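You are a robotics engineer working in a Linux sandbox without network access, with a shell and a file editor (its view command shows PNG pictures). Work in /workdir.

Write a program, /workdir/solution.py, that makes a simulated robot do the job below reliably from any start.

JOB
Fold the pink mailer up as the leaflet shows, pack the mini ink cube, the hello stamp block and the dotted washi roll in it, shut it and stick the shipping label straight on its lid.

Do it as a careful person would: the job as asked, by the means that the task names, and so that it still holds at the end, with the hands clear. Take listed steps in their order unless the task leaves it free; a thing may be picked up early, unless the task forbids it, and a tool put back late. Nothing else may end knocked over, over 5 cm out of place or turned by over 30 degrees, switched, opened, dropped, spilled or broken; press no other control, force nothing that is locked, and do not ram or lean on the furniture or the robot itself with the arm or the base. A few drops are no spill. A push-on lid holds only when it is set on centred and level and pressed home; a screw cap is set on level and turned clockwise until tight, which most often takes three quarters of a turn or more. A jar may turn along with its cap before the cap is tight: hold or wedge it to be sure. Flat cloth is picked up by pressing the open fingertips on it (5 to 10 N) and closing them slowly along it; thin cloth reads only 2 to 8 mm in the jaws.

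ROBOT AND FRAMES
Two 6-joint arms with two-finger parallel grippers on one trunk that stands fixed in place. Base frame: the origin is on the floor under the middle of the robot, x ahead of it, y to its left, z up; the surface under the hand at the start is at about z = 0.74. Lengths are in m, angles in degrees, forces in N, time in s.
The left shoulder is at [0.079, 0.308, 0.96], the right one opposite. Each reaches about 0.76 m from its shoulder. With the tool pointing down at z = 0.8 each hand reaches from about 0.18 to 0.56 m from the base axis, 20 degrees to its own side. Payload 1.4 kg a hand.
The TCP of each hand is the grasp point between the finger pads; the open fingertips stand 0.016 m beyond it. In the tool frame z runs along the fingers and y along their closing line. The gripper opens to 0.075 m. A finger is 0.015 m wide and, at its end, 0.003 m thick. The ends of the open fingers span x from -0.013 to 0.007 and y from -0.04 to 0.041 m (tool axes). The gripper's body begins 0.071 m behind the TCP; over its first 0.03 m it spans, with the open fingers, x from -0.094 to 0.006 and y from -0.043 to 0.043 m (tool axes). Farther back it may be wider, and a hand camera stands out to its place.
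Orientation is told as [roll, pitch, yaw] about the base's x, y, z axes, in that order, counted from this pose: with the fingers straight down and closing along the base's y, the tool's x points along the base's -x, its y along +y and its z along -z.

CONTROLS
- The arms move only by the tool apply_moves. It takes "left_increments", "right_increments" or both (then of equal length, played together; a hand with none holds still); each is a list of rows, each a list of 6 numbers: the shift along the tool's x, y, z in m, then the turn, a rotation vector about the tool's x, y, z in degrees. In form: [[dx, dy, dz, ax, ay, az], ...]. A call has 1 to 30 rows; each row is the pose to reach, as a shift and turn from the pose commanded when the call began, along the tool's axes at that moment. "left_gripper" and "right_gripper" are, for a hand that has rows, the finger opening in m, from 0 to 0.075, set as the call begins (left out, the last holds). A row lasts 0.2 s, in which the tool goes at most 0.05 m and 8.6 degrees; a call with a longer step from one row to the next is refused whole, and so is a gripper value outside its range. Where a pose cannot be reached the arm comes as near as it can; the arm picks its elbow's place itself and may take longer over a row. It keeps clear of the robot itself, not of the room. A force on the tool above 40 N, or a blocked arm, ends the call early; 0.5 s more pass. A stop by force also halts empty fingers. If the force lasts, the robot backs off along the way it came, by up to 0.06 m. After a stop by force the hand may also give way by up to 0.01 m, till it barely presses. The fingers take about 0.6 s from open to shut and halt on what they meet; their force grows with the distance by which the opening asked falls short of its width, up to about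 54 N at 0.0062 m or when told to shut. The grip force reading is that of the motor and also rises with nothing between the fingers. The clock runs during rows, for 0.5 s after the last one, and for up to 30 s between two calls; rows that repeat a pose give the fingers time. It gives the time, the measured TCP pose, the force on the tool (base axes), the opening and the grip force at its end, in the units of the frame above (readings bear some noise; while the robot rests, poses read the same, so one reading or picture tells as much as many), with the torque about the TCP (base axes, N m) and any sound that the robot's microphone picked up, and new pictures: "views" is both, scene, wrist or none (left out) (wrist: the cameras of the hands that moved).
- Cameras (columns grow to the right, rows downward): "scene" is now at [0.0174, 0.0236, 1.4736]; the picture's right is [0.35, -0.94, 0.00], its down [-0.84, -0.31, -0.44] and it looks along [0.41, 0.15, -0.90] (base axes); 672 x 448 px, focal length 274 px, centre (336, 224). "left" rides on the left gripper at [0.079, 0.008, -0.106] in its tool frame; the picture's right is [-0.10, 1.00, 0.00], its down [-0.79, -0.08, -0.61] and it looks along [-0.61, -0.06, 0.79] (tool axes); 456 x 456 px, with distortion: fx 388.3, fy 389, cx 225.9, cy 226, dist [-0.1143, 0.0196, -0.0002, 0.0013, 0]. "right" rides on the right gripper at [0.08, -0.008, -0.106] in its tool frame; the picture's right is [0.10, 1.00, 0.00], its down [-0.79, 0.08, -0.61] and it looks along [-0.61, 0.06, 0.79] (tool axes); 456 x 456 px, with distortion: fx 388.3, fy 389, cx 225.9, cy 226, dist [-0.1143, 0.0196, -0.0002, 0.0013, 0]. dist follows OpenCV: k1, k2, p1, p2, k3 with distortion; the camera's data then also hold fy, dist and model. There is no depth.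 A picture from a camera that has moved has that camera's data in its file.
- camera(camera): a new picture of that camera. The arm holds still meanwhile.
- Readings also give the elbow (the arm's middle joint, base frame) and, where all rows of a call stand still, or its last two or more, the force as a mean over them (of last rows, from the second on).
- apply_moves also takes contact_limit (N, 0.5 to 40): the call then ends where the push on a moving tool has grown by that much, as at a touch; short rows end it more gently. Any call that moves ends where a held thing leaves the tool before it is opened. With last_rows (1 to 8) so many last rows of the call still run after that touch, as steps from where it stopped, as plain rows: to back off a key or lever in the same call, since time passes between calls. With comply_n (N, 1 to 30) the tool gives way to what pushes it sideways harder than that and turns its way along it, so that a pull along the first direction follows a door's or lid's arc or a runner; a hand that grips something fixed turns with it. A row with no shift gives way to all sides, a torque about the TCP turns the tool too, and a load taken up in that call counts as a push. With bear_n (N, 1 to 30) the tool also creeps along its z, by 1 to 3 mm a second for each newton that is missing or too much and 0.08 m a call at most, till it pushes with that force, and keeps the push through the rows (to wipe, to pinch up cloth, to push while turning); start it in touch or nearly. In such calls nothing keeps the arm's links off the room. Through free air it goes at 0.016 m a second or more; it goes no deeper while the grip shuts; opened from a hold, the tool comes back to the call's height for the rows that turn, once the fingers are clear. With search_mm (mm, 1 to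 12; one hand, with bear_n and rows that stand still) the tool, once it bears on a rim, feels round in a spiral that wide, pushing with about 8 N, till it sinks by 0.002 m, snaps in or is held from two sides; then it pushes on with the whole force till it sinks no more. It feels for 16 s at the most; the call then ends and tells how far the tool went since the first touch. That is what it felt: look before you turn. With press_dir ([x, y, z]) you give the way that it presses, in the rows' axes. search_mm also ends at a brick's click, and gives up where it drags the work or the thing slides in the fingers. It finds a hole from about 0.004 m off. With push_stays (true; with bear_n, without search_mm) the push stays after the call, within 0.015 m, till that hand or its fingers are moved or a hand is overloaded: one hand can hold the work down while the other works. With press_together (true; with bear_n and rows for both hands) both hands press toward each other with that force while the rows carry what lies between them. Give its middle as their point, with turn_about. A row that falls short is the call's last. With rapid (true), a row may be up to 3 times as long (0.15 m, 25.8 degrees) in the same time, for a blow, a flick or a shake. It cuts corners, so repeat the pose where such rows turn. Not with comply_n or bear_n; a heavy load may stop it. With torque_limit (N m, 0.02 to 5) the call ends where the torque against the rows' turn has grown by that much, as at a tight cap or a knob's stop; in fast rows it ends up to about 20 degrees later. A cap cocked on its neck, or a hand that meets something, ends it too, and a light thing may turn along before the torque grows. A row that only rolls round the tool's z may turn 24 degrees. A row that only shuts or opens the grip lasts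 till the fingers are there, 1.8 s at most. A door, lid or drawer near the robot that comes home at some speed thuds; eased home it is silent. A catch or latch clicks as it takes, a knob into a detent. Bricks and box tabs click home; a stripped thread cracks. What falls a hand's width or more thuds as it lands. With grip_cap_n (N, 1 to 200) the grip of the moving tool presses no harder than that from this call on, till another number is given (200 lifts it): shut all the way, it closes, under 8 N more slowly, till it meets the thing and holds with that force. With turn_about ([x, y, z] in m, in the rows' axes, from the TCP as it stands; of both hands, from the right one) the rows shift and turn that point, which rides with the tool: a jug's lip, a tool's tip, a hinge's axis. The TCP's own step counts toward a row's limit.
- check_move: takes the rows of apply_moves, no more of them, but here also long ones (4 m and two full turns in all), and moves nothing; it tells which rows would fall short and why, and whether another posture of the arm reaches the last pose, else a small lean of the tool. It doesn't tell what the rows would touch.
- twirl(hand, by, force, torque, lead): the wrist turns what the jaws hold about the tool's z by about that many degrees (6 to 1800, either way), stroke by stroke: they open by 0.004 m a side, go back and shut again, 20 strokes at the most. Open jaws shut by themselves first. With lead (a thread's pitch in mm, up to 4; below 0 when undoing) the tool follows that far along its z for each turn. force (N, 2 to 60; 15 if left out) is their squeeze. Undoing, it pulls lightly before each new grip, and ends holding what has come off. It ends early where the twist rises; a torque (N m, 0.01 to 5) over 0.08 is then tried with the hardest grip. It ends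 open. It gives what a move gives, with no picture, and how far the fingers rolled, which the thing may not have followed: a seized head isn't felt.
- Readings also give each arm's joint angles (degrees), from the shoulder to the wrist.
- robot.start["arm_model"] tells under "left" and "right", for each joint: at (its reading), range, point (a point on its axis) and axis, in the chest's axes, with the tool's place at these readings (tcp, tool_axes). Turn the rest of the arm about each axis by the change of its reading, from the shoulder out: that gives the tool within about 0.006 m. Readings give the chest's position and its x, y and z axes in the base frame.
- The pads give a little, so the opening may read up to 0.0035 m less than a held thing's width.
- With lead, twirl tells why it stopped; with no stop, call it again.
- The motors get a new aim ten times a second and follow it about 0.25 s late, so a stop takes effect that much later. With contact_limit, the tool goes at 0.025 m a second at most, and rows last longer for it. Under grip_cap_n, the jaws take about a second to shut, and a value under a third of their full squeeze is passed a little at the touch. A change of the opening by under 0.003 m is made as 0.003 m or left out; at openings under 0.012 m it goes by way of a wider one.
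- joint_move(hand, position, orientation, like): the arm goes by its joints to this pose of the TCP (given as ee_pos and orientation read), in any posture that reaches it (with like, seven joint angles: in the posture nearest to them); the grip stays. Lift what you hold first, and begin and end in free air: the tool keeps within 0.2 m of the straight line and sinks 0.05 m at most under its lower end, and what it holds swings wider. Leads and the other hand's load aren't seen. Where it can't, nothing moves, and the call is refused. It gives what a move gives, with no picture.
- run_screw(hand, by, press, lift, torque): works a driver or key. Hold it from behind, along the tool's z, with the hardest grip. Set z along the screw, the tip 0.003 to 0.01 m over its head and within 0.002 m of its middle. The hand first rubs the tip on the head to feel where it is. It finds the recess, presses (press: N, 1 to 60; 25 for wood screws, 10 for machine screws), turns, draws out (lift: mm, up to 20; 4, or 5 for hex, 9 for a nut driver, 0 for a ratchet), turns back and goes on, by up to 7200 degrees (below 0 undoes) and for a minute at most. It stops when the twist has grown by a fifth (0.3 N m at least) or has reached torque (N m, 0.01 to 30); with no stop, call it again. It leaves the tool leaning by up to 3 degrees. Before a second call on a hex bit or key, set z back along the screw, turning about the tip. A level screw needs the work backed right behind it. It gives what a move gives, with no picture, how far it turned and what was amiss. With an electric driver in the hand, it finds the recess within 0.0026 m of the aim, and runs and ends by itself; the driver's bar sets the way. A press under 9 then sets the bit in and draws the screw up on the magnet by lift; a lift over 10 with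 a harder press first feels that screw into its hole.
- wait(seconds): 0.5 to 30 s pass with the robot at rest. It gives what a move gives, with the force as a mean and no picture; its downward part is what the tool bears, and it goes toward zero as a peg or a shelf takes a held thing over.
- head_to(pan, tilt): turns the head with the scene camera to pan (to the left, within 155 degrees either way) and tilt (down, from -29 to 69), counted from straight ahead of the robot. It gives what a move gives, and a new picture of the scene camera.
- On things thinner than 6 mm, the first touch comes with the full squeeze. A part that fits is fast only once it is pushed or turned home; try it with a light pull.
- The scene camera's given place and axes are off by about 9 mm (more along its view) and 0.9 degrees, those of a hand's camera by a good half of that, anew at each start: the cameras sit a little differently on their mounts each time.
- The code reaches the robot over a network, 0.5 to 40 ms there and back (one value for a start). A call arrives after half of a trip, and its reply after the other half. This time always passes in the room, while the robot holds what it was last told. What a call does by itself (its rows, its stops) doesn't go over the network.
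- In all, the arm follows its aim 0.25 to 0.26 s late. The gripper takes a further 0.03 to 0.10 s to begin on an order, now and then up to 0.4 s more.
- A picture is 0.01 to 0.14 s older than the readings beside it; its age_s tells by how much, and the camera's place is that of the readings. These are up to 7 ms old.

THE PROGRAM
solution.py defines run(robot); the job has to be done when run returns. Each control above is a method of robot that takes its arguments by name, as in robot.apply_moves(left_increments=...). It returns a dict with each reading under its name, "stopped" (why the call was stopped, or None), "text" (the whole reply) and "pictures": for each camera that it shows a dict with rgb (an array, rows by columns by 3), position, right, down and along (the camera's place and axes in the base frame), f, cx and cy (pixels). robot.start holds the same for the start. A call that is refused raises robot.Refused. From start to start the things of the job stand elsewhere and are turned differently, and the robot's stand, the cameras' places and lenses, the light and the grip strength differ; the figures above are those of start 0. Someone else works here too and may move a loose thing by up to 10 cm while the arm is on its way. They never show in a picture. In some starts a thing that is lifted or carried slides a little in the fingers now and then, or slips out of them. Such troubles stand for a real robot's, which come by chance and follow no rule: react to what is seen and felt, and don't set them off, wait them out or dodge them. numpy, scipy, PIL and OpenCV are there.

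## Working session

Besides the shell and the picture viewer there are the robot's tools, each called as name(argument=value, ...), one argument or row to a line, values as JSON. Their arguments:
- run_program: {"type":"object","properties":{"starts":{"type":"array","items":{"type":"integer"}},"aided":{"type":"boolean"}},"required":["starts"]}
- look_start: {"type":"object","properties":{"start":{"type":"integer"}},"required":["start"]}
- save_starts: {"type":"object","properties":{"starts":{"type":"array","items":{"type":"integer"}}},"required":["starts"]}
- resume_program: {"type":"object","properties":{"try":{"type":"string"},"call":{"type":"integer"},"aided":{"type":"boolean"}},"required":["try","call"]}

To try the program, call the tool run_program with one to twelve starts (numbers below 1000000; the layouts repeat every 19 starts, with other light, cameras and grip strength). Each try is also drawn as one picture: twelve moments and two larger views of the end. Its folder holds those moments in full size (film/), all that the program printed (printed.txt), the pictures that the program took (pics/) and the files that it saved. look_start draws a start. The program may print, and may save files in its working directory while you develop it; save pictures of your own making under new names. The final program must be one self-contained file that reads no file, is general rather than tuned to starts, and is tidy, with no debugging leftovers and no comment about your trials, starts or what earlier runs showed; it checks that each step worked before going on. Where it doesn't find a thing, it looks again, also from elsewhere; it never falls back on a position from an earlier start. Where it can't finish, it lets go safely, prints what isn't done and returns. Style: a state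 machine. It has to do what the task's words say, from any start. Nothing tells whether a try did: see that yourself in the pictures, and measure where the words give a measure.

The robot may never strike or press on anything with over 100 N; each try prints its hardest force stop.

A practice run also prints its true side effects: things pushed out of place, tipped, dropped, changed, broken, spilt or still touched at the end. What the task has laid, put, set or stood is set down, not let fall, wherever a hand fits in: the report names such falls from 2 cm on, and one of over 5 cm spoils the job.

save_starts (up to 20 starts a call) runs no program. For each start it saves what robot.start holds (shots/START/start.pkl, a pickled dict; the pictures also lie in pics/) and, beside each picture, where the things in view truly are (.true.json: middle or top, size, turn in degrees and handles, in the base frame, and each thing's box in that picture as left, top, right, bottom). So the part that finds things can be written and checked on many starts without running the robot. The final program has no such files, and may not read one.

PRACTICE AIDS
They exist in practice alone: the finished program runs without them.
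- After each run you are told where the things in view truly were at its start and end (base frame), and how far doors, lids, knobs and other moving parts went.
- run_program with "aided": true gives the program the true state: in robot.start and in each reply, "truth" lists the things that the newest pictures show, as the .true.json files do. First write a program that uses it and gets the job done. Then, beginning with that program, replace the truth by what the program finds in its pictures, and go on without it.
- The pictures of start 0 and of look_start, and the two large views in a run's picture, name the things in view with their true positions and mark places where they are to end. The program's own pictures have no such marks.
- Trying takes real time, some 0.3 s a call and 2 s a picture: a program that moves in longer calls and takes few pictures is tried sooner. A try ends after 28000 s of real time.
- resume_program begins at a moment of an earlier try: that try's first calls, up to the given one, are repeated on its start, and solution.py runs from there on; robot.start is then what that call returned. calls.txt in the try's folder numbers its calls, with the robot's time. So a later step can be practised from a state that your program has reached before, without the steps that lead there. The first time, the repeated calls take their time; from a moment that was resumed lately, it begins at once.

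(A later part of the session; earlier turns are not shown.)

View /workdir/tmp/m.png

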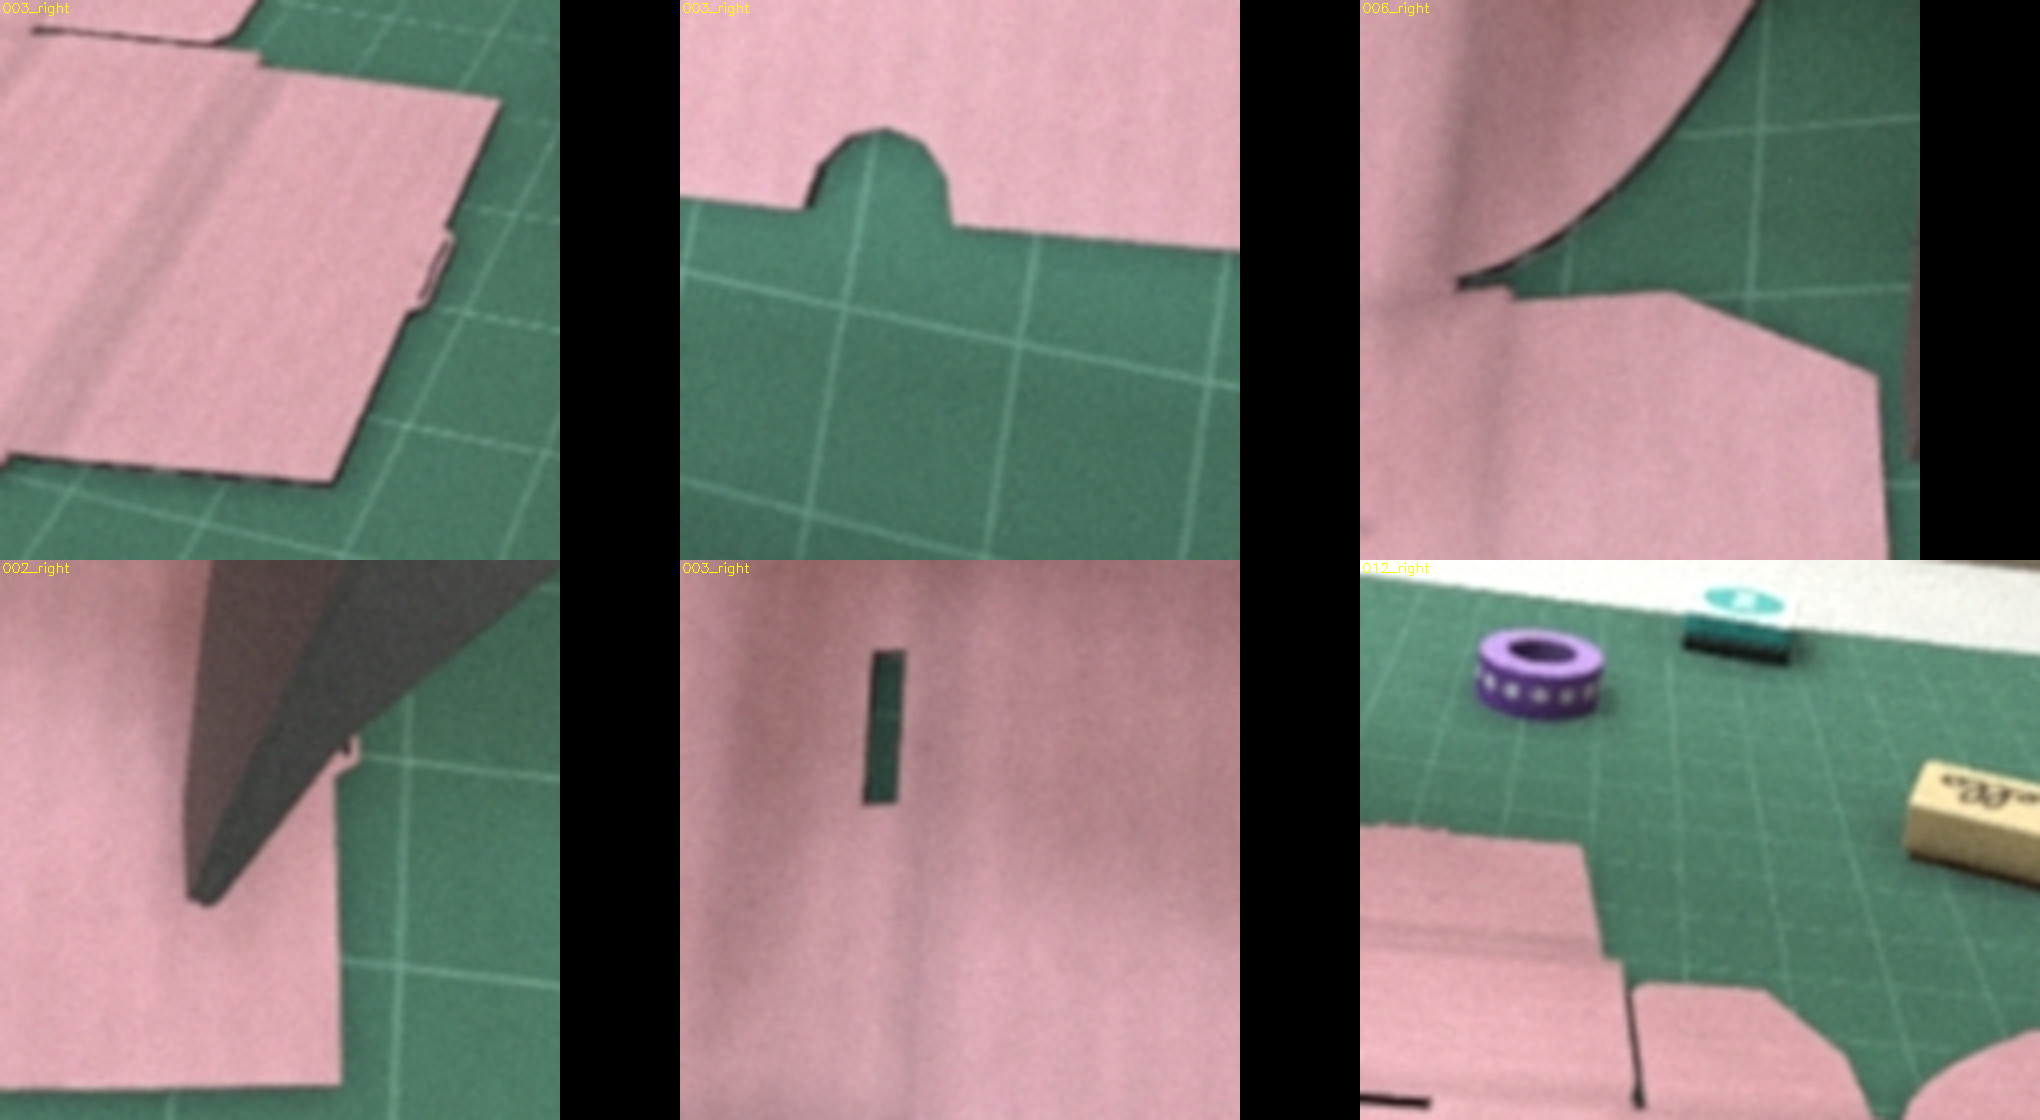

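```bash
cd /workdir; cat dev/lib0.py dev/kin.py > solution.py; cat >> solution.py <<'E'
CAMP={'left':np.array([.079,.0074,-.1058]),'right':np.array([.081,-.0073,-.1068])}
HULL=np.array([[x,y,z] for x,z,w in((.006,.016,.04),(-.006,.016,.04),(-.095,-.048,.07),(.008,-.05,.07),(.1,-.095,.025)) for y in(-w,w)])
def okpath(h,a,b):
    rv=Rot.from_matrix(a[1].T@b[1]).as_rotvec()
    for t in np.linspace(0,1,15)[1:]:
        p=a[0]+(b[0]-a[0])*t; R=a[1]@Rot.from_rotvec(rv*t).as_matrix(); H=p+HULL@R.T
        if ik(h,p,R)[1]<5 or H[:,2].min()<.785 or H[:,0].min()<.19 or (H[H[:,1]<-.19,2]<.85).any(): return False
    return True
def run(robot):
    b=Bot(robot); L=[]; m=[t for t in robot.start['truth'] if t['name']=='pink mailer'][0]; c=np.array(m['centre'])
    rng=np.random.default_rng(int(c[0]*1000))
    park={h:(np.array([.3,SIDE[h]*.4,.97]),rpy(0,0,0)) for h in SIDE}
    for h in SIDE: b.o=robot.joint_move(hand=h,position=list(park[h][0]),orientation=[0,0,0]); b.cmd[h]=park[h]
    o=robot.head_to(pan=0,tilt=62); o['cmd']=dict(b.cmd); o['h']='scene'; L.append(o)
    for h in SIDE:
        n=0
        while n<36:
            R=rpy(rng.uniform(-25,55)*-SIDE[h],rng.uniform(-45,25),0)@Rot.from_euler('z',rng.uniform(-180,180),degrees=True).as_matrix()
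            look=c+[rng.uniform(-.08,.12),SIDE[h]*rng.uniform(0.02,.16),0]; al=R@[-.45,0,.89]
            p=look-al*rng.uniform(.17,.3)-R@CAMP[h]
            if al[2]>-.65 or not okpath(h,b.cmd[h],(p,R)): continue
            prev=b.cmd[h]; g=[.075,0,.04][n%3]
            o=b.go(**{h:(p,R)},lg=g,rg=g,views='wrist',hold=2); n+=1
            if [k for k in o if 'reach' in k] or o['stopped']:
                print([o[k] for k in o if 'reach' in k]); b.o=robot.joint_move(hand=h,position=list(park[h][0]),orientation=[0,0,0]); b.cmd[h]=park[h]; continue
            o['cmd']=dict(b.cmd); o['h']=h; o['prev']=prev; L.append(o)
        b.go(**{h:(b.cmd[h][0]+[0,0,.05],b.cmd[h][1])})
        b.o=robot.joint_move(hand=h,position=list(park[h][0]),orientation=[0,0,0]); b.cmd[h]=park[h]
    pickle.dump((robot.start,L),open('log.pkl','wb'))
E
```

```text
(no output)
```

run_program(
  starts=[1,9,2],
  aided=true,
)

```text
start 1: the program ran to its end; ended at 243 s after 79 calls; force stops 0; side effects: none; picture: runs/006_start1/film.png
truly, at the start (base frame, m): pink mailer middle [0.352, 0.001, 0.75], turned -89.0 degrees; mini ink cube middle [0.571, 0.204, 0.758], turned 100.0 degrees; pink mailer inside top [0.356, 0.001, 0.752], turned -89.0 degrees; hello stamp block middle [0.514, 0.273, 0.758], turned 81.0 degrees; dotted washi roll middle [0.395, 0.386, 0.757], turned 137.0 degrees; shipping label middle [0.446, -0.313, 0.824], turned -89.0 degrees; pink mailer right front ear middle [0.277, -0.102, 0.75], turned to -0.0 degrees (shut 90.0, open 0.0); pink mailer front wall middle [0.274, 0.0, 0.75], turned to 0.0 degrees (shut 90.0, open 0.0); pink mailer right outer wall middle [0.353, -0.109, 0.75], turned to 0.0 degrees (shut 90.0, open 0.0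); pink mailer right wall top middle [0.354, -0.139, 0.75], turned to -0.0 degrees (shut 90.0, open 0.0); pink mailer right inner wall middle [0.354, -0.168, 0.75], turned to -0.0 degrees (shut 90.0, open 0.0); pink mailer right back ear middle [0.43, -0.1, 0.75], turned to 0.0 degrees (shut 90.0, open 0.0); pink mailer left front ear middle [0.274, 0.102, 0.75], turned to -0.0 degrees (shut 90.0, open 0.0); pink mailer back wall middle [0.43, 0.002, 0.75], turned to -0.0 degrees (shut 90.0, open 0.0); green project mat middle [0.427, 0.002, 0.744], turned -89.0 degrees; pink mailer left inner wall middle [0.35, 0.17, 0.75], turned to -0.0 degrees (shut 90.0, open 0.0)
truly, at the end (base frame, m): pink mailer middle [0.352, 0.001, 0.75], turned -89.0 degrees; mini ink cube middle [0.571, 0.204, 0.758], turned 100.0 degrees; pink mailer inside top [0.356, 0.001, 0.752], turned -89.0 degrees; hello stamp block middle [0.514, 0.273, 0.758], turned 81.0 degrees; dotted washi roll middle [0.395, 0.386, 0.757], turned 137.0 degrees; shipping label middle [0.446, -0.313, 0.824], turned -89.0 degrees; label feeder middle [0.492, -0.312, 0.786], turned -89.0 degrees; pink mailer right inner wall middle [0.354, -0.168, 0.75], turned to -0.0 degrees (shut 90.0, open 0.0); pink mailer left inner wall middle [0.35, 0.17, 0.75], turned to -0.0 degrees (shut 90.0, open 0.0); pink mailer right wall top middle [0.354, -0.139, 0.75], turned to -0.0 degrees (shut 90.0, open 0.0); pink mailer left wall top middle [0.35, 0.141, 0.75], turned to -0.0 degrees (shut 90.0, open 0.0); pink mailer right outer wall middle [0.353, -0.109, 0.75], turned to 0.0 degrees (shut 90.0, open 0.0); pink mailer left outer wall middle [0.351, 0.111, 0.75], turned to 0.0 degrees (shut 90.0, open 0.0); pink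 mailer right front ear middle [0.277, -0.102, 0.75], turned to -0.0 degrees (shut 90.0, open 0.0); pink mailer left front ear middle [0.274, 0.102, 0.75], turned to -0.0 degrees (shut 90.0, open 0.0); pink mailer right back ear middle [0.43, -0.1, 0.75], turned to 0.0 degrees (shut 90.0, open 0.0)
truly, parts that move: pink mailer right front ear turns from 90 (shut) to 0 (open) degrees: -0 at the start, -0 to -0 on the way, -0 at the end; pink mailer front wall turns from 90 (shut) to 0 (open) degrees: 0 at the start, 0 to 0 on the way, 0 at the end; pink mailer right outer wall turns from 90 (shut) to 0 (open) degrees: 0 at the start, 0 to 0 on the way, 0 at the end; pink mailer right wall top turns from 90 (shut) to 0 (open) degrees: -0 at the start, -0 to -0 on the way, -0 at the end; pink mailer right inner wall turns from 90 (shut) to 0 (open) degrees: -0 at the start, -0 to -0 on the way, -0 at the end; pink mailer right back ear turns from 90 (shut) to 0 (open) degrees: 0 at the start, 0 to 0 on the way, 0 at the end; pink mailer left front ear turns from 90 (shut) to 0 (open) degrees: -0 at the start, -0 to -0 on the way, -0 at the end; pink mailer back wall turns from 90 (shut) to 0 (open) degrees: -0 at the start, -0 to -0 on the way, -0 at the end

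start 9: the program ran to its end; ended at 251 s after 79 calls; force stops 0; side effects: none; picture: runs/006_start9/film.png
truly, at the start (base frame, m): pink mailer middle [0.394, 0.002, 0.75], turned -89.0 degrees; mini ink cube middle [0.301, 0.192, 0.758], turned -7.0 degrees; pink mailer inside top [0.398, 0.002, 0.752], turned -89.0 degrees; hello stamp block middle [0.609, 0.216, 0.758], turned 114.0 degrees; dotted washi roll middle [0.438, 0.296, 0.757], turned -146.0 degrees; shipping label middle [0.49, -0.312, 0.824], turned -89.0 degrees; pink mailer left inner wall middle [0.392, 0.171, 0.75], turned to -0.0 degrees (shut 90.0, open 0.0); pink mailer left wall top middle [0.392, 0.142, 0.75], turned to -0.0 degrees (shut 90.0, open 0.0); pink mailer left front ear middle [0.316, 0.103, 0.75], turned to -0.0 degrees (shut 90.0, open 0.0); pink mailer left outer wall middle [0.393, 0.112, 0.75], turned to 0.0 degrees (shut 90.0, open 0.0); pink mailer left back ear middle [0.469, 0.105, 0.75], turned to 0.0 degrees (shut 90.0, open 0.0); pink mailer front wall middle [0.317, 0.001, 0.75], turned to 0.0 degrees (shut 90.0, open 0.0); label feeder middle [0.535, -0.311, 0.786], turned -89.0 degrees; pink mailer left lid wing middle [0.548, 0.095, 0.75], turned to 0.0 degrees (shut 90.0, open 0.0); pink mailer back wall middle [0.473, 0.003, 0.75], turned to -0.0 degrees (shut 90.0, open 0.0); green project mat middle [0.469, 0.003, 0.744], turned -89.0 degrees
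truly, at the end (base frame, m): pink mailer middle [0.394, 0.002, 0.75], turned -89.0 degrees; mini ink cube middle [0.301, 0.192, 0.758], turned -7.0 degrees; pink mailer inside top [0.398, 0.002, 0.752], turned -89.0 degrees; hello stamp block middle [0.609, 0.216, 0.758], turned 114.0 degrees; dotted washi roll middle [0.438, 0.296, 0.757], turned -146.0 degrees; shipping label middle [0.49, -0.312, 0.824], turned -89.0 degrees; label feeder middle [0.535, -0.311, 0.786], turned -89.0 degrees; pink mailer right inner wall middle [0.397, -0.167, 0.75], turned to -0.0 degrees (shut 90.0, open 0.0); pink mailer left inner wall middle [0.392, 0.171, 0.75], turned to -0.0 degrees (shut 90.0, open 0.0); pink mailer right wall top middle [0.396, -0.138, 0.75], turned to -0.0 degrees (shut 90.0, open 0.0); pink mailer left wall top middle [0.392, 0.142, 0.75], turned to -0.0 degrees (shut 90.0, open 0.0); pink mailer right front ear middle [0.319, -0.101, 0.75], turned to -0.0 degrees (shut 90.0, open 0.0); pink mailer right outer wall middle [0.396, -0.108, 0.75], turned to 0.0 degrees (shut 90.0, open 0.0); pink mailer left front ear middle [0.316, 0.103, 0.75], turned to -0.0 degrees (shut 90.0, open 0.0); pink mailer left outer wall middle [0.393, 0.112, 0.75], turned to 0.0 degrees (shut 90.0, open 0.0); pink mailer right back ear middle [0.473, -0.099, 0.75], turned to 0.0 degrees (shut 90.0, open 0.0)
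truly, parts that move: pink mailer left inner wall turns from 90 (shut) to 0 (open) degrees: -0 at the start, -0 to -0 on the way, -0 at the end; pink mailer left wall top turns from 90 (shut) to 0 (open) degrees: -0 at the start, -0 to -0 on the way, -0 at the end; pink mailer left front ear turns from 90 (shut) to 0 (open) degrees: -0 at the start, -0 to -0 on the way, -0 at the end; pink mailer left outer wall turns from 90 (shut) to 0 (open) degrees: 0 at the start, 0 to 0 on the way, 0 at the end; pink mailer left back ear turns from 90 (shut) to 0 (open) degrees: 0 at the start, 0 to 0 on the way, 0 at the end; pink mailer front wall turns from 90 (shut) to 0 (open) degrees: 0 at the start, 0 to 0 on the way, 0 at the end; pink mailer left lid wing turns from 90 (shut) to 0 (open) degrees: 0 at the start, 0 to 0 on the way, 0 at the end; pink mailer back wall turns from 90 (shut) to 0 (open) degrees: -0 at the start, -0 to -0 on the way, -0 at the end

start 2: the program ran to its end; ended at 241 s after 79 calls; force stops 0; side effects: none; picture: runs/006_start2/film.png
truly, at the start (base frame, m): pink mailer middle [0.341, 0.043, 0.75], turned -93.0 degrees; mini ink cube middle [0.498, 0.384, 0.758], turned -16.0 degrees; pink mailer inside top [0.345, 0.043, 0.752], turned -93.0 degrees; hello stamp block middle [0.541, 0.198, 0.758], turned -128.0 degrees; dotted washi roll middle [0.28, 0.331, 0.757], turned 128.0 degrees; shipping label middle [0.396, -0.226, 0.824], turned -89.0 degrees; pink mailer right front ear middle [0.26, -0.055, 0.75], turned to -0.0 degrees (shut 90.0, open 0.0); pink mailer front wall middle [0.263, 0.047, 0.75], turned to 0.0 degrees (shut 90.0, open 0.0); pink mailer left inner wall middle [0.349, 0.212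, 0.75], turned to -0.0 degrees (shut 90.0, open 0.0); pink mailer right outer wall middle [0.336, -0.067, 0.75], turned to 0.0 degrees (shut 90.0, open 0.0); pink mailer left wall top middle [0.348, 0.183, 0.75], turned to -0.0 degrees (shut 90.0, open 0.0); pink mailer right wall top middle [0.335, -0.097, 0.75], turned to -0.0 degrees (shut 90.0, open 0.0); pink mailer left outer wall middle [0.346, 0.153, 0.75], turned to 0.0 degrees (shut 90.0, open 0.0); pink mailer left front ear middle [0.269, 0.149, 0.75], turned to -0.0 degrees (shut 90.0, open 0.0); pink mailer right inner wall middle [0.333, -0.125, 0.75], turned to -0.0 degrees (shut 90.0, open 0.0); pink mailer right back ear middle [0.413, -0.063, 0.75], turned to 0.0 degrees (shut 90.0, open 0.0)
truly, at the end (base frame, m): pink mailer middle [0.341, 0.043, 0.75], turned -93.0 degrees; mini ink cube middle [0.498, 0.384, 0.758], turned -16.0 degrees; pink mailer inside top [0.345, 0.043, 0.752], turned -93.0 degrees; hello stamp block middle [0.541, 0.198, 0.758], turned -128.0 degrees; dotted washi roll middle [0.28, 0.331, 0.757], turned 128.0 degrees; shipping label middle [0.396, -0.226, 0.824], turned -89.0 degrees; label feeder middle [0.442, -0.225, 0.786], turned -89.0 degrees; pink mailer left inner wall middle [0.349, 0.212, 0.75], turned to -0.0 degrees (shut 90.0, open 0.0); pink mailer left wall top middle [0.348, 0.183, 0.75], turned to -0.0 degrees (shut 90.0, open 0.0); pink mailer left outer wall middle [0.346, 0.153, 0.75], turned to 0.0 degrees (shut 90.0, open 0.0); pink mailer left front ear middle [0.269, 0.149, 0.75], turned to -0.0 degrees (shut 90.0, open 0.0); pink mailer right inner wall middle [0.333, -0.125, 0.75], turned to -0.0 degrees (shut 90.0, open 0.0); pink mailer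 left back ear middle [0.422, 0.142, 0.75], turned to 0.0 degrees (shut 90.0, open 0.0); pink mailer right wall top middle [0.335, -0.097, 0.75], turned to -0.0 degrees (shut 90.0, open 0.0); green project mat middle [0.374, 0.088, 0.744], turned -89.0 degrees; pink mailer right outer wall middle [0.336, -0.067, 0.75], turned to 0.0 degrees (shut 90.0, open 0.0)
truly, parts that move: pink mailer right front ear turns from 90 (shut) to 0 (open) degrees: -0 at the start, -0 to -0 on the way, -0 at the end; pink mailer front wall turns from 90 (shut) to 0 (open) degrees: 0 at the start, 0 to 0 on the way, 0 at the end; pink mailer left inner wall turns from 90 (shut) to 0 (open) degrees: -0 at the start, -0 to -0 on the way, -0 at the end; pink mailer right outer wall turns from 90 (shut) to 0 (open) degrees: 0 at the start, 0 to 0 on the way, 0 at the end; pink mailer left wall top turns from 90 (shut) to 0 (open) degrees: -0 at the start, -0 to -0 on the way, -0 at the end; pink mailer right wall top turns from 90 (shut) to 0 (open) degrees: -0 at the start, -0 to -0 on the way, -0 at the end; pink mailer left outer wall turns from 90 (shut) to 0 (open) degrees: 0 at the start, 0 to 0 on the way, 0 at the end; pink mailer left front ear turns from 90 (shut) to 0 (open) degrees: -0 at the start, -0 to -0 on the way, -0 at the end
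```

```bash
cd /workdir; cat dev/lib0.py dev/kin.py dev/cam0.py > tmp/flat.py; cat >> tmp/flat.py <<'E'
from scipy.ndimage import map_coordinates as mc
# half outline (y>0), from the front notch round to the tuck flap
H0=np.array([(-94,0),(-95.3,5),(-99,8.7),(-104,10),(-104,80),(-103,80),(-103,101),(-89,126.5),(-58.5,126.5),(-54.5,122.5),(-54.5,80),(-52,80),(-52.5,88),(-52.5,136.3),(-48.5,136.3),(-48.5,143.2),(-45.5,194.5),(-9.5,194.5),(-8,197.5),(8,197.5),(9.5,194.5),(45.5,194.5),(48.5,143.2),(48.5,136.3),(52.5,136.3),(52.5,88),(52,80),(54.5,80),(54.5,122.5),(58.5,126.5),(89,126.5),(103,101),(103,80),(104.6,80),(104.6,72),(106.5,72),(108.5,80),(114,90),(123,99),(135,106.5),(150,112),(165,114.5),(182,114.5),(198,72),(204.2,72),(204.2,68),(230,68),(238,66),(245,61),(249.5,54),(251,46),(251,0)],float)
def full(H): return np.vstack([H,H[-2:0:-1]*[1,-1]])
def samples(H,step=3):
    P=full(H); out=[]
    for i in range(len(P)):
        a,b=P[i],P[(i+1)%len(P)]; l=np.linalg.norm(b-a)
        if l<4.5: continue
        n=max(1,int((l-2)/step)); d=(b-a)/l
        for t in (np.arange(n)+.5)/n*(l-3)/l+1.5/l: out.append([*(a+t*(b-a)),-d[1],d[0],i,t])
    return np.array(out)
def moved(c,x):
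    R=Rot.from_rotvec(x[3:]).as_matrix(); d=dict(c); d['position']=c['position']+x[:3]
    for k in('right','down','along'): d[k]=R@c[k]
    return d
def fit(c,S,B,x=None,ranges=(40,25,12,6,4,3,3)):
    im=c['rgb'].astype(np.float32); ch=cv2.GaussianBlur((im[...,0]-im[...,1])/(im[...,0]+im[...,1]+20),(0,0),1); red=cv2.GaussianBlur(im[...,0],(0,0),.7)
    W=lambda p:B[0]+np.c_[p/1000,np.zeros(len(p))]@B[1].T
    P=W(S[:,:2]); Pn=W(S[:,:2]+np.c_[S[:,3],-S[:,2]]); Po=W(S[:,:2]+S[:,2:4]); x=np.zeros(6) if x is None else x.copy()
    for rg in ranges:
        cc=moved(c,x); u=proj(cc,P); t=proj(cc,Pn)-u; n=np.c_[t[:,1],-t[:,0]]; n/=np.linalg.norm(n,axis=1)[:,None]; sc=((proj(cc,Po)-u)*n).sum(1); n*=np.sign(sc)[:,None]
        Q=(P-cc['position']); ok=(u>6).all(1)&(u[:,0]<im.shape[1]-6)&(u[:,1]<im.shape[0]-6)&(Q@cc['along']>.55*np.linalg.norm(Q,axis=1))
        k=np.arange(-rg-4,rg+4.1,.5); pts=u[:,None]+k[None,:,None]*n[:,None]
        r=mc(red,[pts[...,1],pts[...,0]],order=1,mode='nearest'); h=mc(ch,[pts[...,1],pts[...,0]],order=1,mode='nearest')
        g=(r[:,6:-10]-r[:,10:-6]); s=g*((h[:,:-16]>.07)&(h[:,16:]<-.1)&(r[:,:-16]>1.5*r[:,16:]))*np.exp(-.5*(k[8:-8]/rg)**2)
        j=s.argmax(1); I=np.arange(len(j)); ok&=(s[I,j]>12)&(j>0)&(j<s.shape[1]-1); j=np.clip(j,1,s.shape[1]-2)
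        a,b_,d=g[I,j-1],g[I,j],g[I,j+1]; off=k[8:-8][j]+.25*np.clip((a-d)/np.minimum(a-2*b_+d,-1e-3),-2,2)
        tg=u+off[:,None]*n
        for it in range(5):
            u=proj(moved(c,x),P); e=((tg-u)*n).sum(1); J=np.stack([((proj(moved(c,x+np.eye(6)[i]*1e-5),P)-u)*n).sum(1)/1e-5 for i in range(6)],1)
            sg=max(.5,rg/6); w=ok/(1+(e/sg)**2)/sg**2/4; A=J.T@(J*w[:,None]); Pr=np.diag(1/np.array([.01]*3+[.06]*3)**2)
            x+=np.linalg.solve(A+Pr,J.T@(w*e)-Pr@x)
    return x,A,ok,e,e/np.abs(sc)
def boxpose(T):
    T={t['name']:t for t in T}; d=np.array(T['pink mailer left inner wall']['handles'][0])-T['pink mailer right inner wall']['handles'][0]
    return np.r_[T['pink mailer']['centre'][:2],.751],Rot.from_euler('z',np.arctan2(d[1],d[0])-np.pi/2).as_matrix()
if __name__=='__main__':
    H=H0.copy(); D={}
    for s in(1,9,2):
        st,L=pickle.load(open(f'runs/006_start{s}/log.pkl','rb')); D[s]=(boxpose(sum([o['truth'] for o in L],[])),L)
    for rnd in range(4):
        S=samples(H); E=[]
        for s,(B,L) in D.items():
            for o in L:
                x,A,ok,e,em=fit(o['pictures'][o['h']],S,B,o.get('x'),(40,25,12,6,4,3,3) if rnd==0 else (5,3)); o['x']=x; o['A']=A; o['n']=ok.sum(); o['rms']=np.median(np.abs(e[ok])) if ok.any() else 9
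                if o['h']!='scene' and o['rms']<.8: E.append(np.where(ok,em,np.nan))
        print(rnd,len(E),np.median([o['rms'] for s in D for o in D[s][1]]))
        E=np.array(E); cnt=np.isfinite(E).sum(0); m=np.nan_to_num(np.nanmedian(E,0)); N=len(H); nf=2*N-2; J=np.zeros((len(S),N,2))
        for r,(px,py,nx,ny,i,t) in enumerate(S):
            for v,w in((int(i),1-t),((int(i)+1)%nf,t)):
                if v<N: J[r,v]+=w*np.array([nx,ny])
                else: J[r,nf-v]+=w*np.array([nx,-ny])
        J=J.reshape(len(S),-1); w=np.minimum(cnt,20)/20
        H=H+np.linalg.solve(J.T@(J*w[:,None])+.1*np.eye(2*N),J.T@(w*m)).reshape(-1,2); H[[0,-1],1]=0
    print(H.round(1).tolist())
    for s in D:
        for o in D[s][1]: o['pictures'][o['h']].pop('rgb'); o.pop('truth')
    pickle.dump((H,D),open('tmp/cal.pkl','wb'))
E
python3 -W ignore tmp/flat.py
```

```text
0 216 0.29375020601961643
1 216 0.191650841397791
2 216 0.11783894123133155
3 216 0.09093928463899635
[[-93.3, 0.0], [-94.5, 5.2], [-98.8, 9.5], [-104.2, 10.8], [-104.1, 80.0], [-102.1, 80.0], [-100.8, 102.0], [-86.4, 127.1], [-58.4, 127.1], [-54.3, 122.6], [-54.4, 80.0], [-50.9, 80.1], [-52.5, 88.1], [-52.9, 136.3], [-48.6, 136.3], [-48.6, 143.2], [-45.7, 194.1], [-9.5, 194.1], [-8.0, 197.3], [8.0, 197.3], [9.5, 194.1], [46.0, 194.1], [48.9, 143.2], [48.8, 136.3], [53.2, 136.3], [52.9, 88.1], [51.4, 80.1], [55.0, 80.0], [54.6, 122.4], [58.6, 127.2], [86.7, 127.2], [101.2, 102.1], [102.6, 80.0], [105.3, 80.0], [105.1, 72.0], [107.3, 71.8], [108.9, 80.1], [113.7, 89.2], [123.2, 99.0], [135.1, 107.6], [149.3, 115.8], [165.0, 115.8], [182.4, 115.8], [197.5, 72.6], [204.2, 72.8], [204.2, 67.4], [229.6, 67.5], [237.6, 65.6], [244.7, 60.8], [249.2, 53.9], [251.0, 45.8], [251.0, 0.0]]
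```

```bash
cd /workdir; cat dev/lib0.py dev/kin.py dev/cam0.py > tmp/t.py; cat >> tmp/t.py <<'E'
H,D=pickle.load(open('tmp/cal.pkl','rb'))
np.set_printoptions(precision=2)
def grav(h,q):
    p,R,P,A=fk(h,q,True); Z=np.array([0,0,-9.81])
    M=[(1.47,(P[1]+P[2])/2,1),(.98,(P[2]+P[3])/2,2),(.47,P[3]*.2+P[4]*.8,3),(.4,P[4]+.005*R[:,2],4),(.8,P[4]+.08*R[:,2],5)]
    return np.array([sum(np.cross(c-P[i],m*Z)@A[i] for m,c,l in M if l>=i) for i in range(6)])
for s,(B,L) in D.items():
  print('scene',L[0]['x'][:3]*1000,np.degrees(L[0]['x'][3:]),L[0]['rms'])
  for h in SIDE:
    O=[o for o in L if o['h']==h]; rows=[];E=[];Dq=[];G=[]
    for o in O:
        q=ik(h,o[h+'_ee_pos'],rpy(*o[h+'_orientation']))[0]; qc=ik(h,*o['cmd'][h])[0]; a,b=o['prev'],o['cmd'][h]
        qp=ik(h,b[0]+.08*(a[0]-b[0]),b[1]@Rot.from_rotvec(.08*Rot.from_matrix(b[1].T@a[1]).as_rotvec()).as_matrix())[0]
        E.append(qc-q); Dq.append(qc-qp); G.append(grav(h,q)); o['q']=q; o['e']=qc-q; o['dq']=qc-qp; o['g']=G[-1]
    E=np.array(E);Dq=np.array(Dq);G=np.array(G)
    out=[]
    for i in range(6):
        k=np.abs(Dq[:,i])>.7; X=np.c_[np.sign(Dq[k,i]),np.ones(k.sum())]; c=np.linalg.lstsq(X,E[k,i])[0]; out.append('%.2f %+.2f (%.2f)'%(*c,np.std(E[k,i]-X@c)))
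    print(s,h,'fric,bias,(sd):',' | '.join(out))
    X=np.array([o['x'] for o in O]); print('   raw rms mm',np.sqrt((X[:,:3]**2).mean(0))*1000,'deg',np.degrees(np.sqrt((X[:,3:]**2).mean(0))))
    for name in('o','og','ogb','ogbs'):
        Js=[];Ws=[]
        for o in O:
            p,R,P,A=fk(h,o['q'],True); c=o['pictures'][h]['position']; Jq=np.radians(np.vstack([np.cross(A,c-P).T,A.T]))
            Jc=np.zeros((6,6)); Jc[:3,:3]=R/1000; Jc[3:,3:]=np.radians(R)
            J=[Jq,Jc]
            if 'g' in name: J.append((Jq*o['g'])[:,1:5])
            if 'b' in name: J.append(Jq*np.tanh(o['dq']*2))
            if 's' in name: J.append((Jq*np.tanh(o['g']*20))[:,3:5])
            Js.append(np.hstack(J)); C=np.linalg.inv(o['A']+np.eye(6))+Jq@Jq.T*.1**2; Ws.append(np.linalg.inv(C))
        n=Js[0].shape[1]; th=np.linalg.solve(sum(J.T@W@J for J,W in zip(Js,Ws))+np.eye(n)/9,sum(J.T@W@o['x'] for J,W,o in zip(Js,Ws,O)))
        r=np.array([o['x']-J@th for J,o in zip(Js,O)]); tip=np.array([x[:3]+np.cross(x[3:],np.array(o[h+'_ee_pos'])-o['pictures'][h]['position']) for x,o in zip(r,O)])
        print('  ',name,'tip',np.median(np.abs(tip),0)*1480,'deg',np.degrees(np.median(np.abs(r[:,3:]),0))*1.48,th if name=='ogbs' else '')
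E
python3 -W ignore tmp/t.py
```

```text
scene [-2.15 -1.85 -0.07] [-0.63 -0.64  0.89] 0.10064657046253972
1 left fric,bias,(sd): 0.22 -0.01 (0.14) | 0.74 -0.08 (0.21) | 0.63 -0.13 (0.27) | 0.42 +0.00 (0.27) | 0.48 -0.07 (0.15) | 0.43 +0.04 (0.21)
   raw rms mm [9.59 5.13 3.97] deg [0.81 2.61 1.8 ]
   o tip [0.87 1.04 1.24] deg [0.25 0.3  0.26] 
   og tip [0.72 1.17 1.01] deg [0.23 0.24 0.24] 
   ogb tip [0.85 0.95 0.89] deg [0.23 0.23 0.2 ] 
   ogbs tip [0.84 1.01 0.86] deg [0.23 0.23 0.19] [ 0.71 -1.48  1.74 -2.65  0.86 -2.75  3.97  2.4  -2.28 -0.51 -0.24 -1.48  0.03  0.03  0.51 -0.75 -0.07  0.03 -0.02 -0.02 -0.07 -0.06  0.1   0.05]
1 right fric,bias,(sd): 0.29 +0.03 (0.11) | 0.78 -0.03 (0.16) | 0.53 -0.10 (0.31) | 0.41 +0.02 (0.26) | 0.54 +0.01 (0.14) | 0.33 +0.03 (0.14)
   raw rms mm [5.76 4.04 2.39] deg [0.73 1.27 2.08]
   o tip [1.55 2.52 1.45] deg [0.2  0.35 0.25] 
   og tip [0.94 2.56 1.22] deg [0.29 0.16 0.24] 
   ogb tip [1.04 1.2  1.08] deg [0.29 0.2  0.18] 
   ogbs tip [0.89 1.46 1.13] deg [0.28 0.17 0.16] [-0.94  1.28 -0.64  1.33 -0.33  0.32 -3.91 -0.17  0.02  0.59 -0.33  0.92 -0.04 -0.07  0.52 -1.44 -0.27 -0.03  0.03  0.03 -0.08 -0.03  0.04  0.23]
scene [  3.53  -0.35 -11.28] [-0.52  0.45  0.87] 0.12493161184548529
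9 left fric,bias,(sd): 0.23 +0.02 (0.16) | 0.71 -0.05 (0.33) | 0.51 -0.01 (0.38) | 0.45 -0.12 (0.31) | 0.43 -0.02 (0.16) | 0.44 -0.01 (0.17)
   raw rms mm [8.04 7.01 5.69] deg [1.38 3.57 1.08]
   o tip [2.36 2.3  1.73] deg [0.34 0.45 0.32] 
   og tip [2.03 1.93 1.35] deg [0.32 0.47 0.3 ] 
   ogb tip [2.07 1.78 1.89] deg [0.3  0.45 0.31] 
   ogbs tip [1.85 1.98 1.89] deg [0.33 0.49 0.3 ] [ 1.47 -2.49  1.02 -4.6   2.32  1.97 -4.44 -1.12 -3.42  0.18 -0.06 -0.62  0.03  0.57  0.73  0.76 -0.   -0.11 -0.35 -0.26  0.08 -0.03 -0.15  0.15]
9 right fric,bias,(sd): 0.31 -0.04 (0.16) | 0.85 +0.09 (0.25) | 0.47 -0.19 (0.31) | 0.40 -0.02 (0.27) | 0.52 -0.04 (0.16) | 0.42 -0.06 (0.24)
   raw rms mm [9.92 6.4  6.49] deg [0.81 1.5  1.31]
   o tip [1.55 3.37 1.49] deg [0.36 0.33 0.23] 
   og tip [1.17 2.74 1.36] deg [0.26 0.23 0.24] 
   ogb tip [1.14 1.84 1.52] deg [0.23 0.3  0.21] 
   ogbs tip [1.12 1.8  1.51] deg [0.21 0.26 0.21] [ -0.96   0.77  -0.19   1.81  -0.28   0.35 -10.48   1.21   5.36  -0.05   0.08  -0.     0.    -0.2    0.67  -0.91  -0.26   0.07   0.19  -0.01  -0.09  -0.04   0.04   0.03]
scene [-6.39 -5.75  8.43] [-0.3   0.49 -0.36] 0.09291237845520747
2 left fric,bias,(sd): 0.28 -0.01 (0.11) | 0.77 -0.10 (0.22) | 0.57 -0.02 (0.27) | 0.50 -0.08 (0.27) | 0.49 -0.08 (0.16) | 0.37 +0.02 (0.16)
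   raw rms mm [4.57 4.81 8.99] deg [0.75 1.72 1.48]
   o tip [0.94 0.9  0.93] deg [0.39 0.32 0.25] 
   og tip [0.91 0.71 0.63] deg [0.29 0.2  0.25] 
   ogb tip [0.6  0.81 0.59] deg [0.35 0.23 0.14] 
   ogbs tip [0.54 0.99 0.57] deg [0.32 0.24 0.15] [ 0.56 -1.29  0.57 -1.28  0.82 -2.17 -4.11  1.08  6.89  0.08 -0.23 -0.99  0.06  0.07  0.52 -0.7  -0.13  0.02  0.04 -0.04 -0.   -0.08  0.07  0.17]
2 right fric,bias,(sd): 0.29 -0.02 (0.11) | 0.77 -0.07 (0.23) | 0.60 -0.00 (0.28) | 0.53 -0.10 (0.24) | 0.52 +0.01 (0.14) | 0.54 +0.01 (0.14)
   raw rms mm [6.05 4.93 5.04] deg [0.8  0.64 2.56]
   o tip [0.85 1.17 0.91] deg [0.26 0.17 0.24] 
   og tip [0.76 1.22 0.91] deg [0.18 0.15 0.24] 
   ogb tip [0.37 0.71 1.03] deg [0.2  0.14 0.14] 
   ogbs tip [0.35 0.73 1.03] deg [0.18 0.1  0.14] [-0.21  0.2  -0.39  0.32 -0.29 -2.75 -3.   -0.96  3.61  0.3   0.13 -0.17  0.02  0.01  0.26  0.25 -0.18 -0.05  0.01 -0.04 -0.03 -0.04  0.12  0.06]
```

```bash
cd /workdir; python3 - <<'E'
s=open('tmp/t.py').read()
i=s.index("    out=[]\n")
s=s[:i]+'''
    ALL.append((s,h,O))
def blocks(h,o):
    p,R,P,A=fk(h,o['q'],True); c=o['pictures'][h]['position']; rot=lambda a,pt:np.radians(np.r_[np.cross(a,c-pt),a]); tr=lambda a:np.r_[a/np.linalg.norm(a),0,0,0]/1000
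    Jq=np.radians(np.vstack([np.cross(A,c-P).T,A.T])); I=np.eye(3); q=np.radians(o['q'])
    B={'off123':Jq[:,:3],'off456':Jq[:,3:],'camp':np.array([tr(a) for a in R.T]).T,'camr':np.array([rot(a,c) for a in R.T]).T,
      'basep':np.array([tr(a) for a in I]).T,'baser':np.array([rot(a,P[0]) for a in I]).T,
      'len':np.array([tr(P[i+1]-P[i]) for i in range(4)]+[tr(A[1])]).T,
      'axis':np.array([rot(a/np.linalg.norm(a),P[i]) for i in(1,2,3,4) for a in(P[i]-P[i-1],np.cross(A[i],P[i]-P[i-1]))]).T,
      'scale':Jq*(q-[.5,.6,1.5,.9,1.57,0]),'sin2':np.hstack([Jq*np.sin(2*q),Jq*np.cos(2*q)])}
    for i in(1,2,3,4): B['g%d'%(i+1)]=(Jq*o['g'])[:,[i]]
    for i in range(6): B['b%d'%(i+1)]=(Jq*np.tanh(o['dq']*4))[:,[i]]
    for i in range(6): B['e%d'%(i+1)]=(Jq*o['e'])[:,[i]]
    for i in(3,4): B['s%d'%(i+1)]=(Jq*np.tanh(o['g']*20))[:,[i]]
    return B,Jq
from scipy.optimize import minimize
from scipy.linalg import block_diag
DD=[]
for s,h,O in ALL:
    O=[o for o in O if o['rms']<.2 and o['n']>60]
    bl=[blocks(h,o) for o in O]; names=list(bl[0][0]); idx=np.concatenate([[k]*bl[0][0][n].shape[1] for k,n in enumerate(names)])
    DD.append((np.vstack([np.hstack(list(b.values())) for b,_ in bl]),np.concatenate([o['x'] for o in O]),block_diag(*[np.linalg.inv(o['A']) for o in O]),block_diag(*[j for _,j in bl]),O))
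def cov(v,d): return d[2]*np.exp(2*v[-1])+(d[3]*np.tile(np.exp(2*v[-7:-1]),len(d[1])//6))@d[3].T
def nll(v):
    t=0
    for d in DD:
        K=(d[0]*np.exp(2*v[idx]))@d[0].T+cov(v,d); Lc=np.linalg.cholesky(K*1e6); z=scipy.linalg.solve_triangular(Lc,d[1]*1e3,lower=True); t+=.5*z@z+np.log(np.diag(Lc)).sum()
    return t
import scipy
r=minimize(nll,np.r_[np.full(len(names),-1.),np.full(6,-2.5),0],method='L-BFGS-B',bounds=[(-5,3)]*(len(names)+7),options=dict(maxiter=60)); v=r.x
print({n:round(float(np.exp(a)),2) for n,a in zip(names,v)},np.exp(v[-7:]))
for d,(s,h,_) in zip(DD,ALL):
    S=np.exp(2*v[idx]); th=S*(d[0].T@np.linalg.solve((d[0]*S)@d[0].T+cov(v,d),d[1])); r=(d[1]-d[0]@th).reshape(-1,6)
    tip=np.array([x[:3]+np.cross(x[3:],np.array(o[h+'_ee_pos'])-o['pictures'][h]['position']) for x,o in zip(r,d[4])])
    print(s,h,len(r),np.median(np.abs(tip),0)*1480,' '.join(n+str(th[idx==k]) for k,n in enumerate(names) if np.exp(v[k])>.04 and (idx==k).sum()<7))
'''
s=s.replace("for s,(B,L) in D.items():\n  print('scene',L[0]['x'][:3]*1000,np.degrees(L[0]['x'][3:]),L[0]['rms'])","ALL=[]\nfor s,(B,L) in D.items():")
open('tmp/t2.py','w').write(s)
E
time python3 -W ignore tmp/t2.py
```

```text
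{'off123': 0.38, 'off456': 1.59, 'camp': 4.16, 'camr': 0.3, 'basep': 4.32, 'baser': 0.71, 'len': 0.55, 'axis': 0.02, 'scale': 0.02, 'sin2': 0.02, 'g2': 0.04, 'g3': 0.06, 'g4': 0.41, 'g5': 0.44, 'b1': 0.11, 'b2': 0.02, 'b3': 0.01, 'b4': 0.03, 'b5': 0.03, 'b6': 0.04, 'e1': 0.22, 'e2': 0.04, 'e3': 0.01, 'e4': 0.01, 'e5': 0.06, 'e6': 0.03, 's4': 0.08, 's5': 0.09} [0.05 0.04 0.01 0.07 0.02 0.02 0.65]
1 left 36 [0.35 0.38 0.62] off123[0.01 0.53 0.37] off456[-1.91  0.17 -1.88] camp[ 4.38  5.54 -2.4 ] camr[-0.63 -0.23  0.01] basep[-5.44 -2.23 -1.46] baser[-0.12 -1.42 -0.04] len[ 0.24 -0.6   0.4  -0.8   0.16] g2[0.03] g3[0.03] g4[0.46] g5[0.58] b1[-0.12] e1[-0.15] e2[0.01] e5[-0.03] s4[0.05] s5[0.09]
1 right 35 [0.23 0.39 0.29] off123[-0.11  0.14  0.3 ] off456[ 1.08 -0.92  1.56] camp[-4.37 -1.95 -0.94] camr[ 0.56 -0.37  0.08] basep[ 6.46 -0.21 -2.8 ] baser[-0.11 -1.08 -0.4 ] len[ 0.35 -0.34 -0.19  0.47  0.22] g2[0.03] g3[0.06] g4[0.35] g5[0.28] b1[-0.07] e1[-0.34] e2[-0.04] e5[-0.03] s4[0.09] s5[0.08]
9 left 35 [0.27 0.38 0.36] off123[ 0.16  0.23 -0.27] off456[-3.24  2.18  1.75] camp[-4.57 -0.66 -1.79] camr[ 0.1   0.02 -0.05] basep[-12.24  -0.76   0.2 ] baser[-0.07 -0.85 -0.55] len[-0.21 -0.58  0.07 -0.67  0.62] g2[0.04] g3[0.09] g4[0.48] g5[0.48] b1[-0.12] e1[-0.15] e2[-0.01] e5[-0.03] s4[0.03] s5[0.08]
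9 right 35 [0.53 0.34 0.37] off123[-0.11  0.29  0.75] off456[ 0.93 -0.94  0.83] camp[-10.76   1.1    1.96] camr[-0.17  0.04  0.03] basep[ 8.31  1.21 -1.82] baser[-0.21 -1.27 -0.39] len[-0.63 -0.63 -0.78  0.34 -0.24] g2[0.04] g3[0.04] g4[0.27] g5[0.14] b1[-0.13] e1[-0.1] e2[-0.07] e5[-0.08] s4[0.1] s5[0.09]
2 left 36 [0.45 0.27 0.33] off123[0.02 0.09 0.18] off456[-0.93  0.36 -1.62] camp[-4.13  2.98  5.99] camr[ 0.07 -0.26  0.04] basep[-2.31 -2.49 -1.34] baser[ 0.08 -1.01 -0.07] len[ 0.23 -0.48  0.03 -0.3   0.01] g2[0.05] g3[0.04] g4[0.44] g5[0.48] b1[-0.12] e1[-0.14] e2[-0.04] e5[0.03] s4[0.05] s5[0.08]
2 right 36 [0.33 0.35 0.39] off123[-0.05  0.35 -0.14] off456[ 0.6  -0.84 -2.83] camp[-3.21 -0.92  3.19] camr[ 0.2   0.05 -0.08] basep[ 0.95  0.94 -2.68] baser[-0.08 -1.03 -0.19] len[ 0.1  -0.32 -0.03 -0.08 -0.1 ] g2[0.05] g3[-0.] g4[0.35] g5[0.36] b1[-0.09] e1[-0.27] e2[-0.05] e5[-0.06] s4[0.11] s5[0.1]
real	0m24.205s
user	0m37.886s
sys	0m5.924s
```

```bash
cd /workdir; cat dev/lib0.py dev/kin.py dev/cam0.py > tmp/t3.py; cat >> tmp/t3.py <<'E'
H,D=pickle.load(open('tmp/cal.pkl','rb'))
np.set_printoptions(precision=2)
for s,(B,L) in D.items():
  for h in SIDE:
    E=[];T=[]
    for o in L:
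        if o['h']!=h: continue
        q=ik(h,o[h+'_ee_pos'],rpy(*o[h+'_orientation']))[0]; qc=ik(h,*o['cmd'][h])[0]; p,R,P,A=fk(h,q,True)
        E.append(np.radians(qc-q)); T.append(np.cross(A,p-P)@o[h+'_mean force']+A@o[h+'_ft_torque'])
    E=np.array(E);T=np.array(T); print(s,h,(E*T).sum(0)/(E*E).sum(0),np.array([np.corrcoef(E[:,i],T[:,i])[0,1] for i in range(6)]))
E
python3 tmp/t3.py; P=runs/006_start1/pics; dev/mont.py 4 1 $(ls $P/*left.png | sed -n '2,5p') $(ls $P/*right.png | sed -n '2,5p')
```

```text
1 left [  5.65  22.91 -96.87  50.47   1.73  -1.62] [ 0.06  0.7  -0.85  0.45  0.11 -0.1 ]
1 right [-29.67  11.48 -91.9   42.48  -1.83   2.92] [-0.4   0.4  -0.7   0.34 -0.13  0.14]
9 left [-45.77  13.8  -85.61  41.73   1.41  -3.15] [-0.5   0.43 -0.71  0.47  0.12 -0.18]
9 right [ -39.08   16.03 -105.52   81.05   -0.87    6.43] [-0.49  0.58 -0.75  0.67 -0.05  0.39]
2 left [-10.79  10.54 -85.2   45.01   2.11   1.37] [-0.1   0.48 -0.8   0.53  0.13  0.1 ]
2 right [ -31.79   17.37 -102.82   75.18    1.57   -1.72] [-0.5   0.48 -0.87  0.75  0.11 -0.12]
(912, 1824, 3)
```

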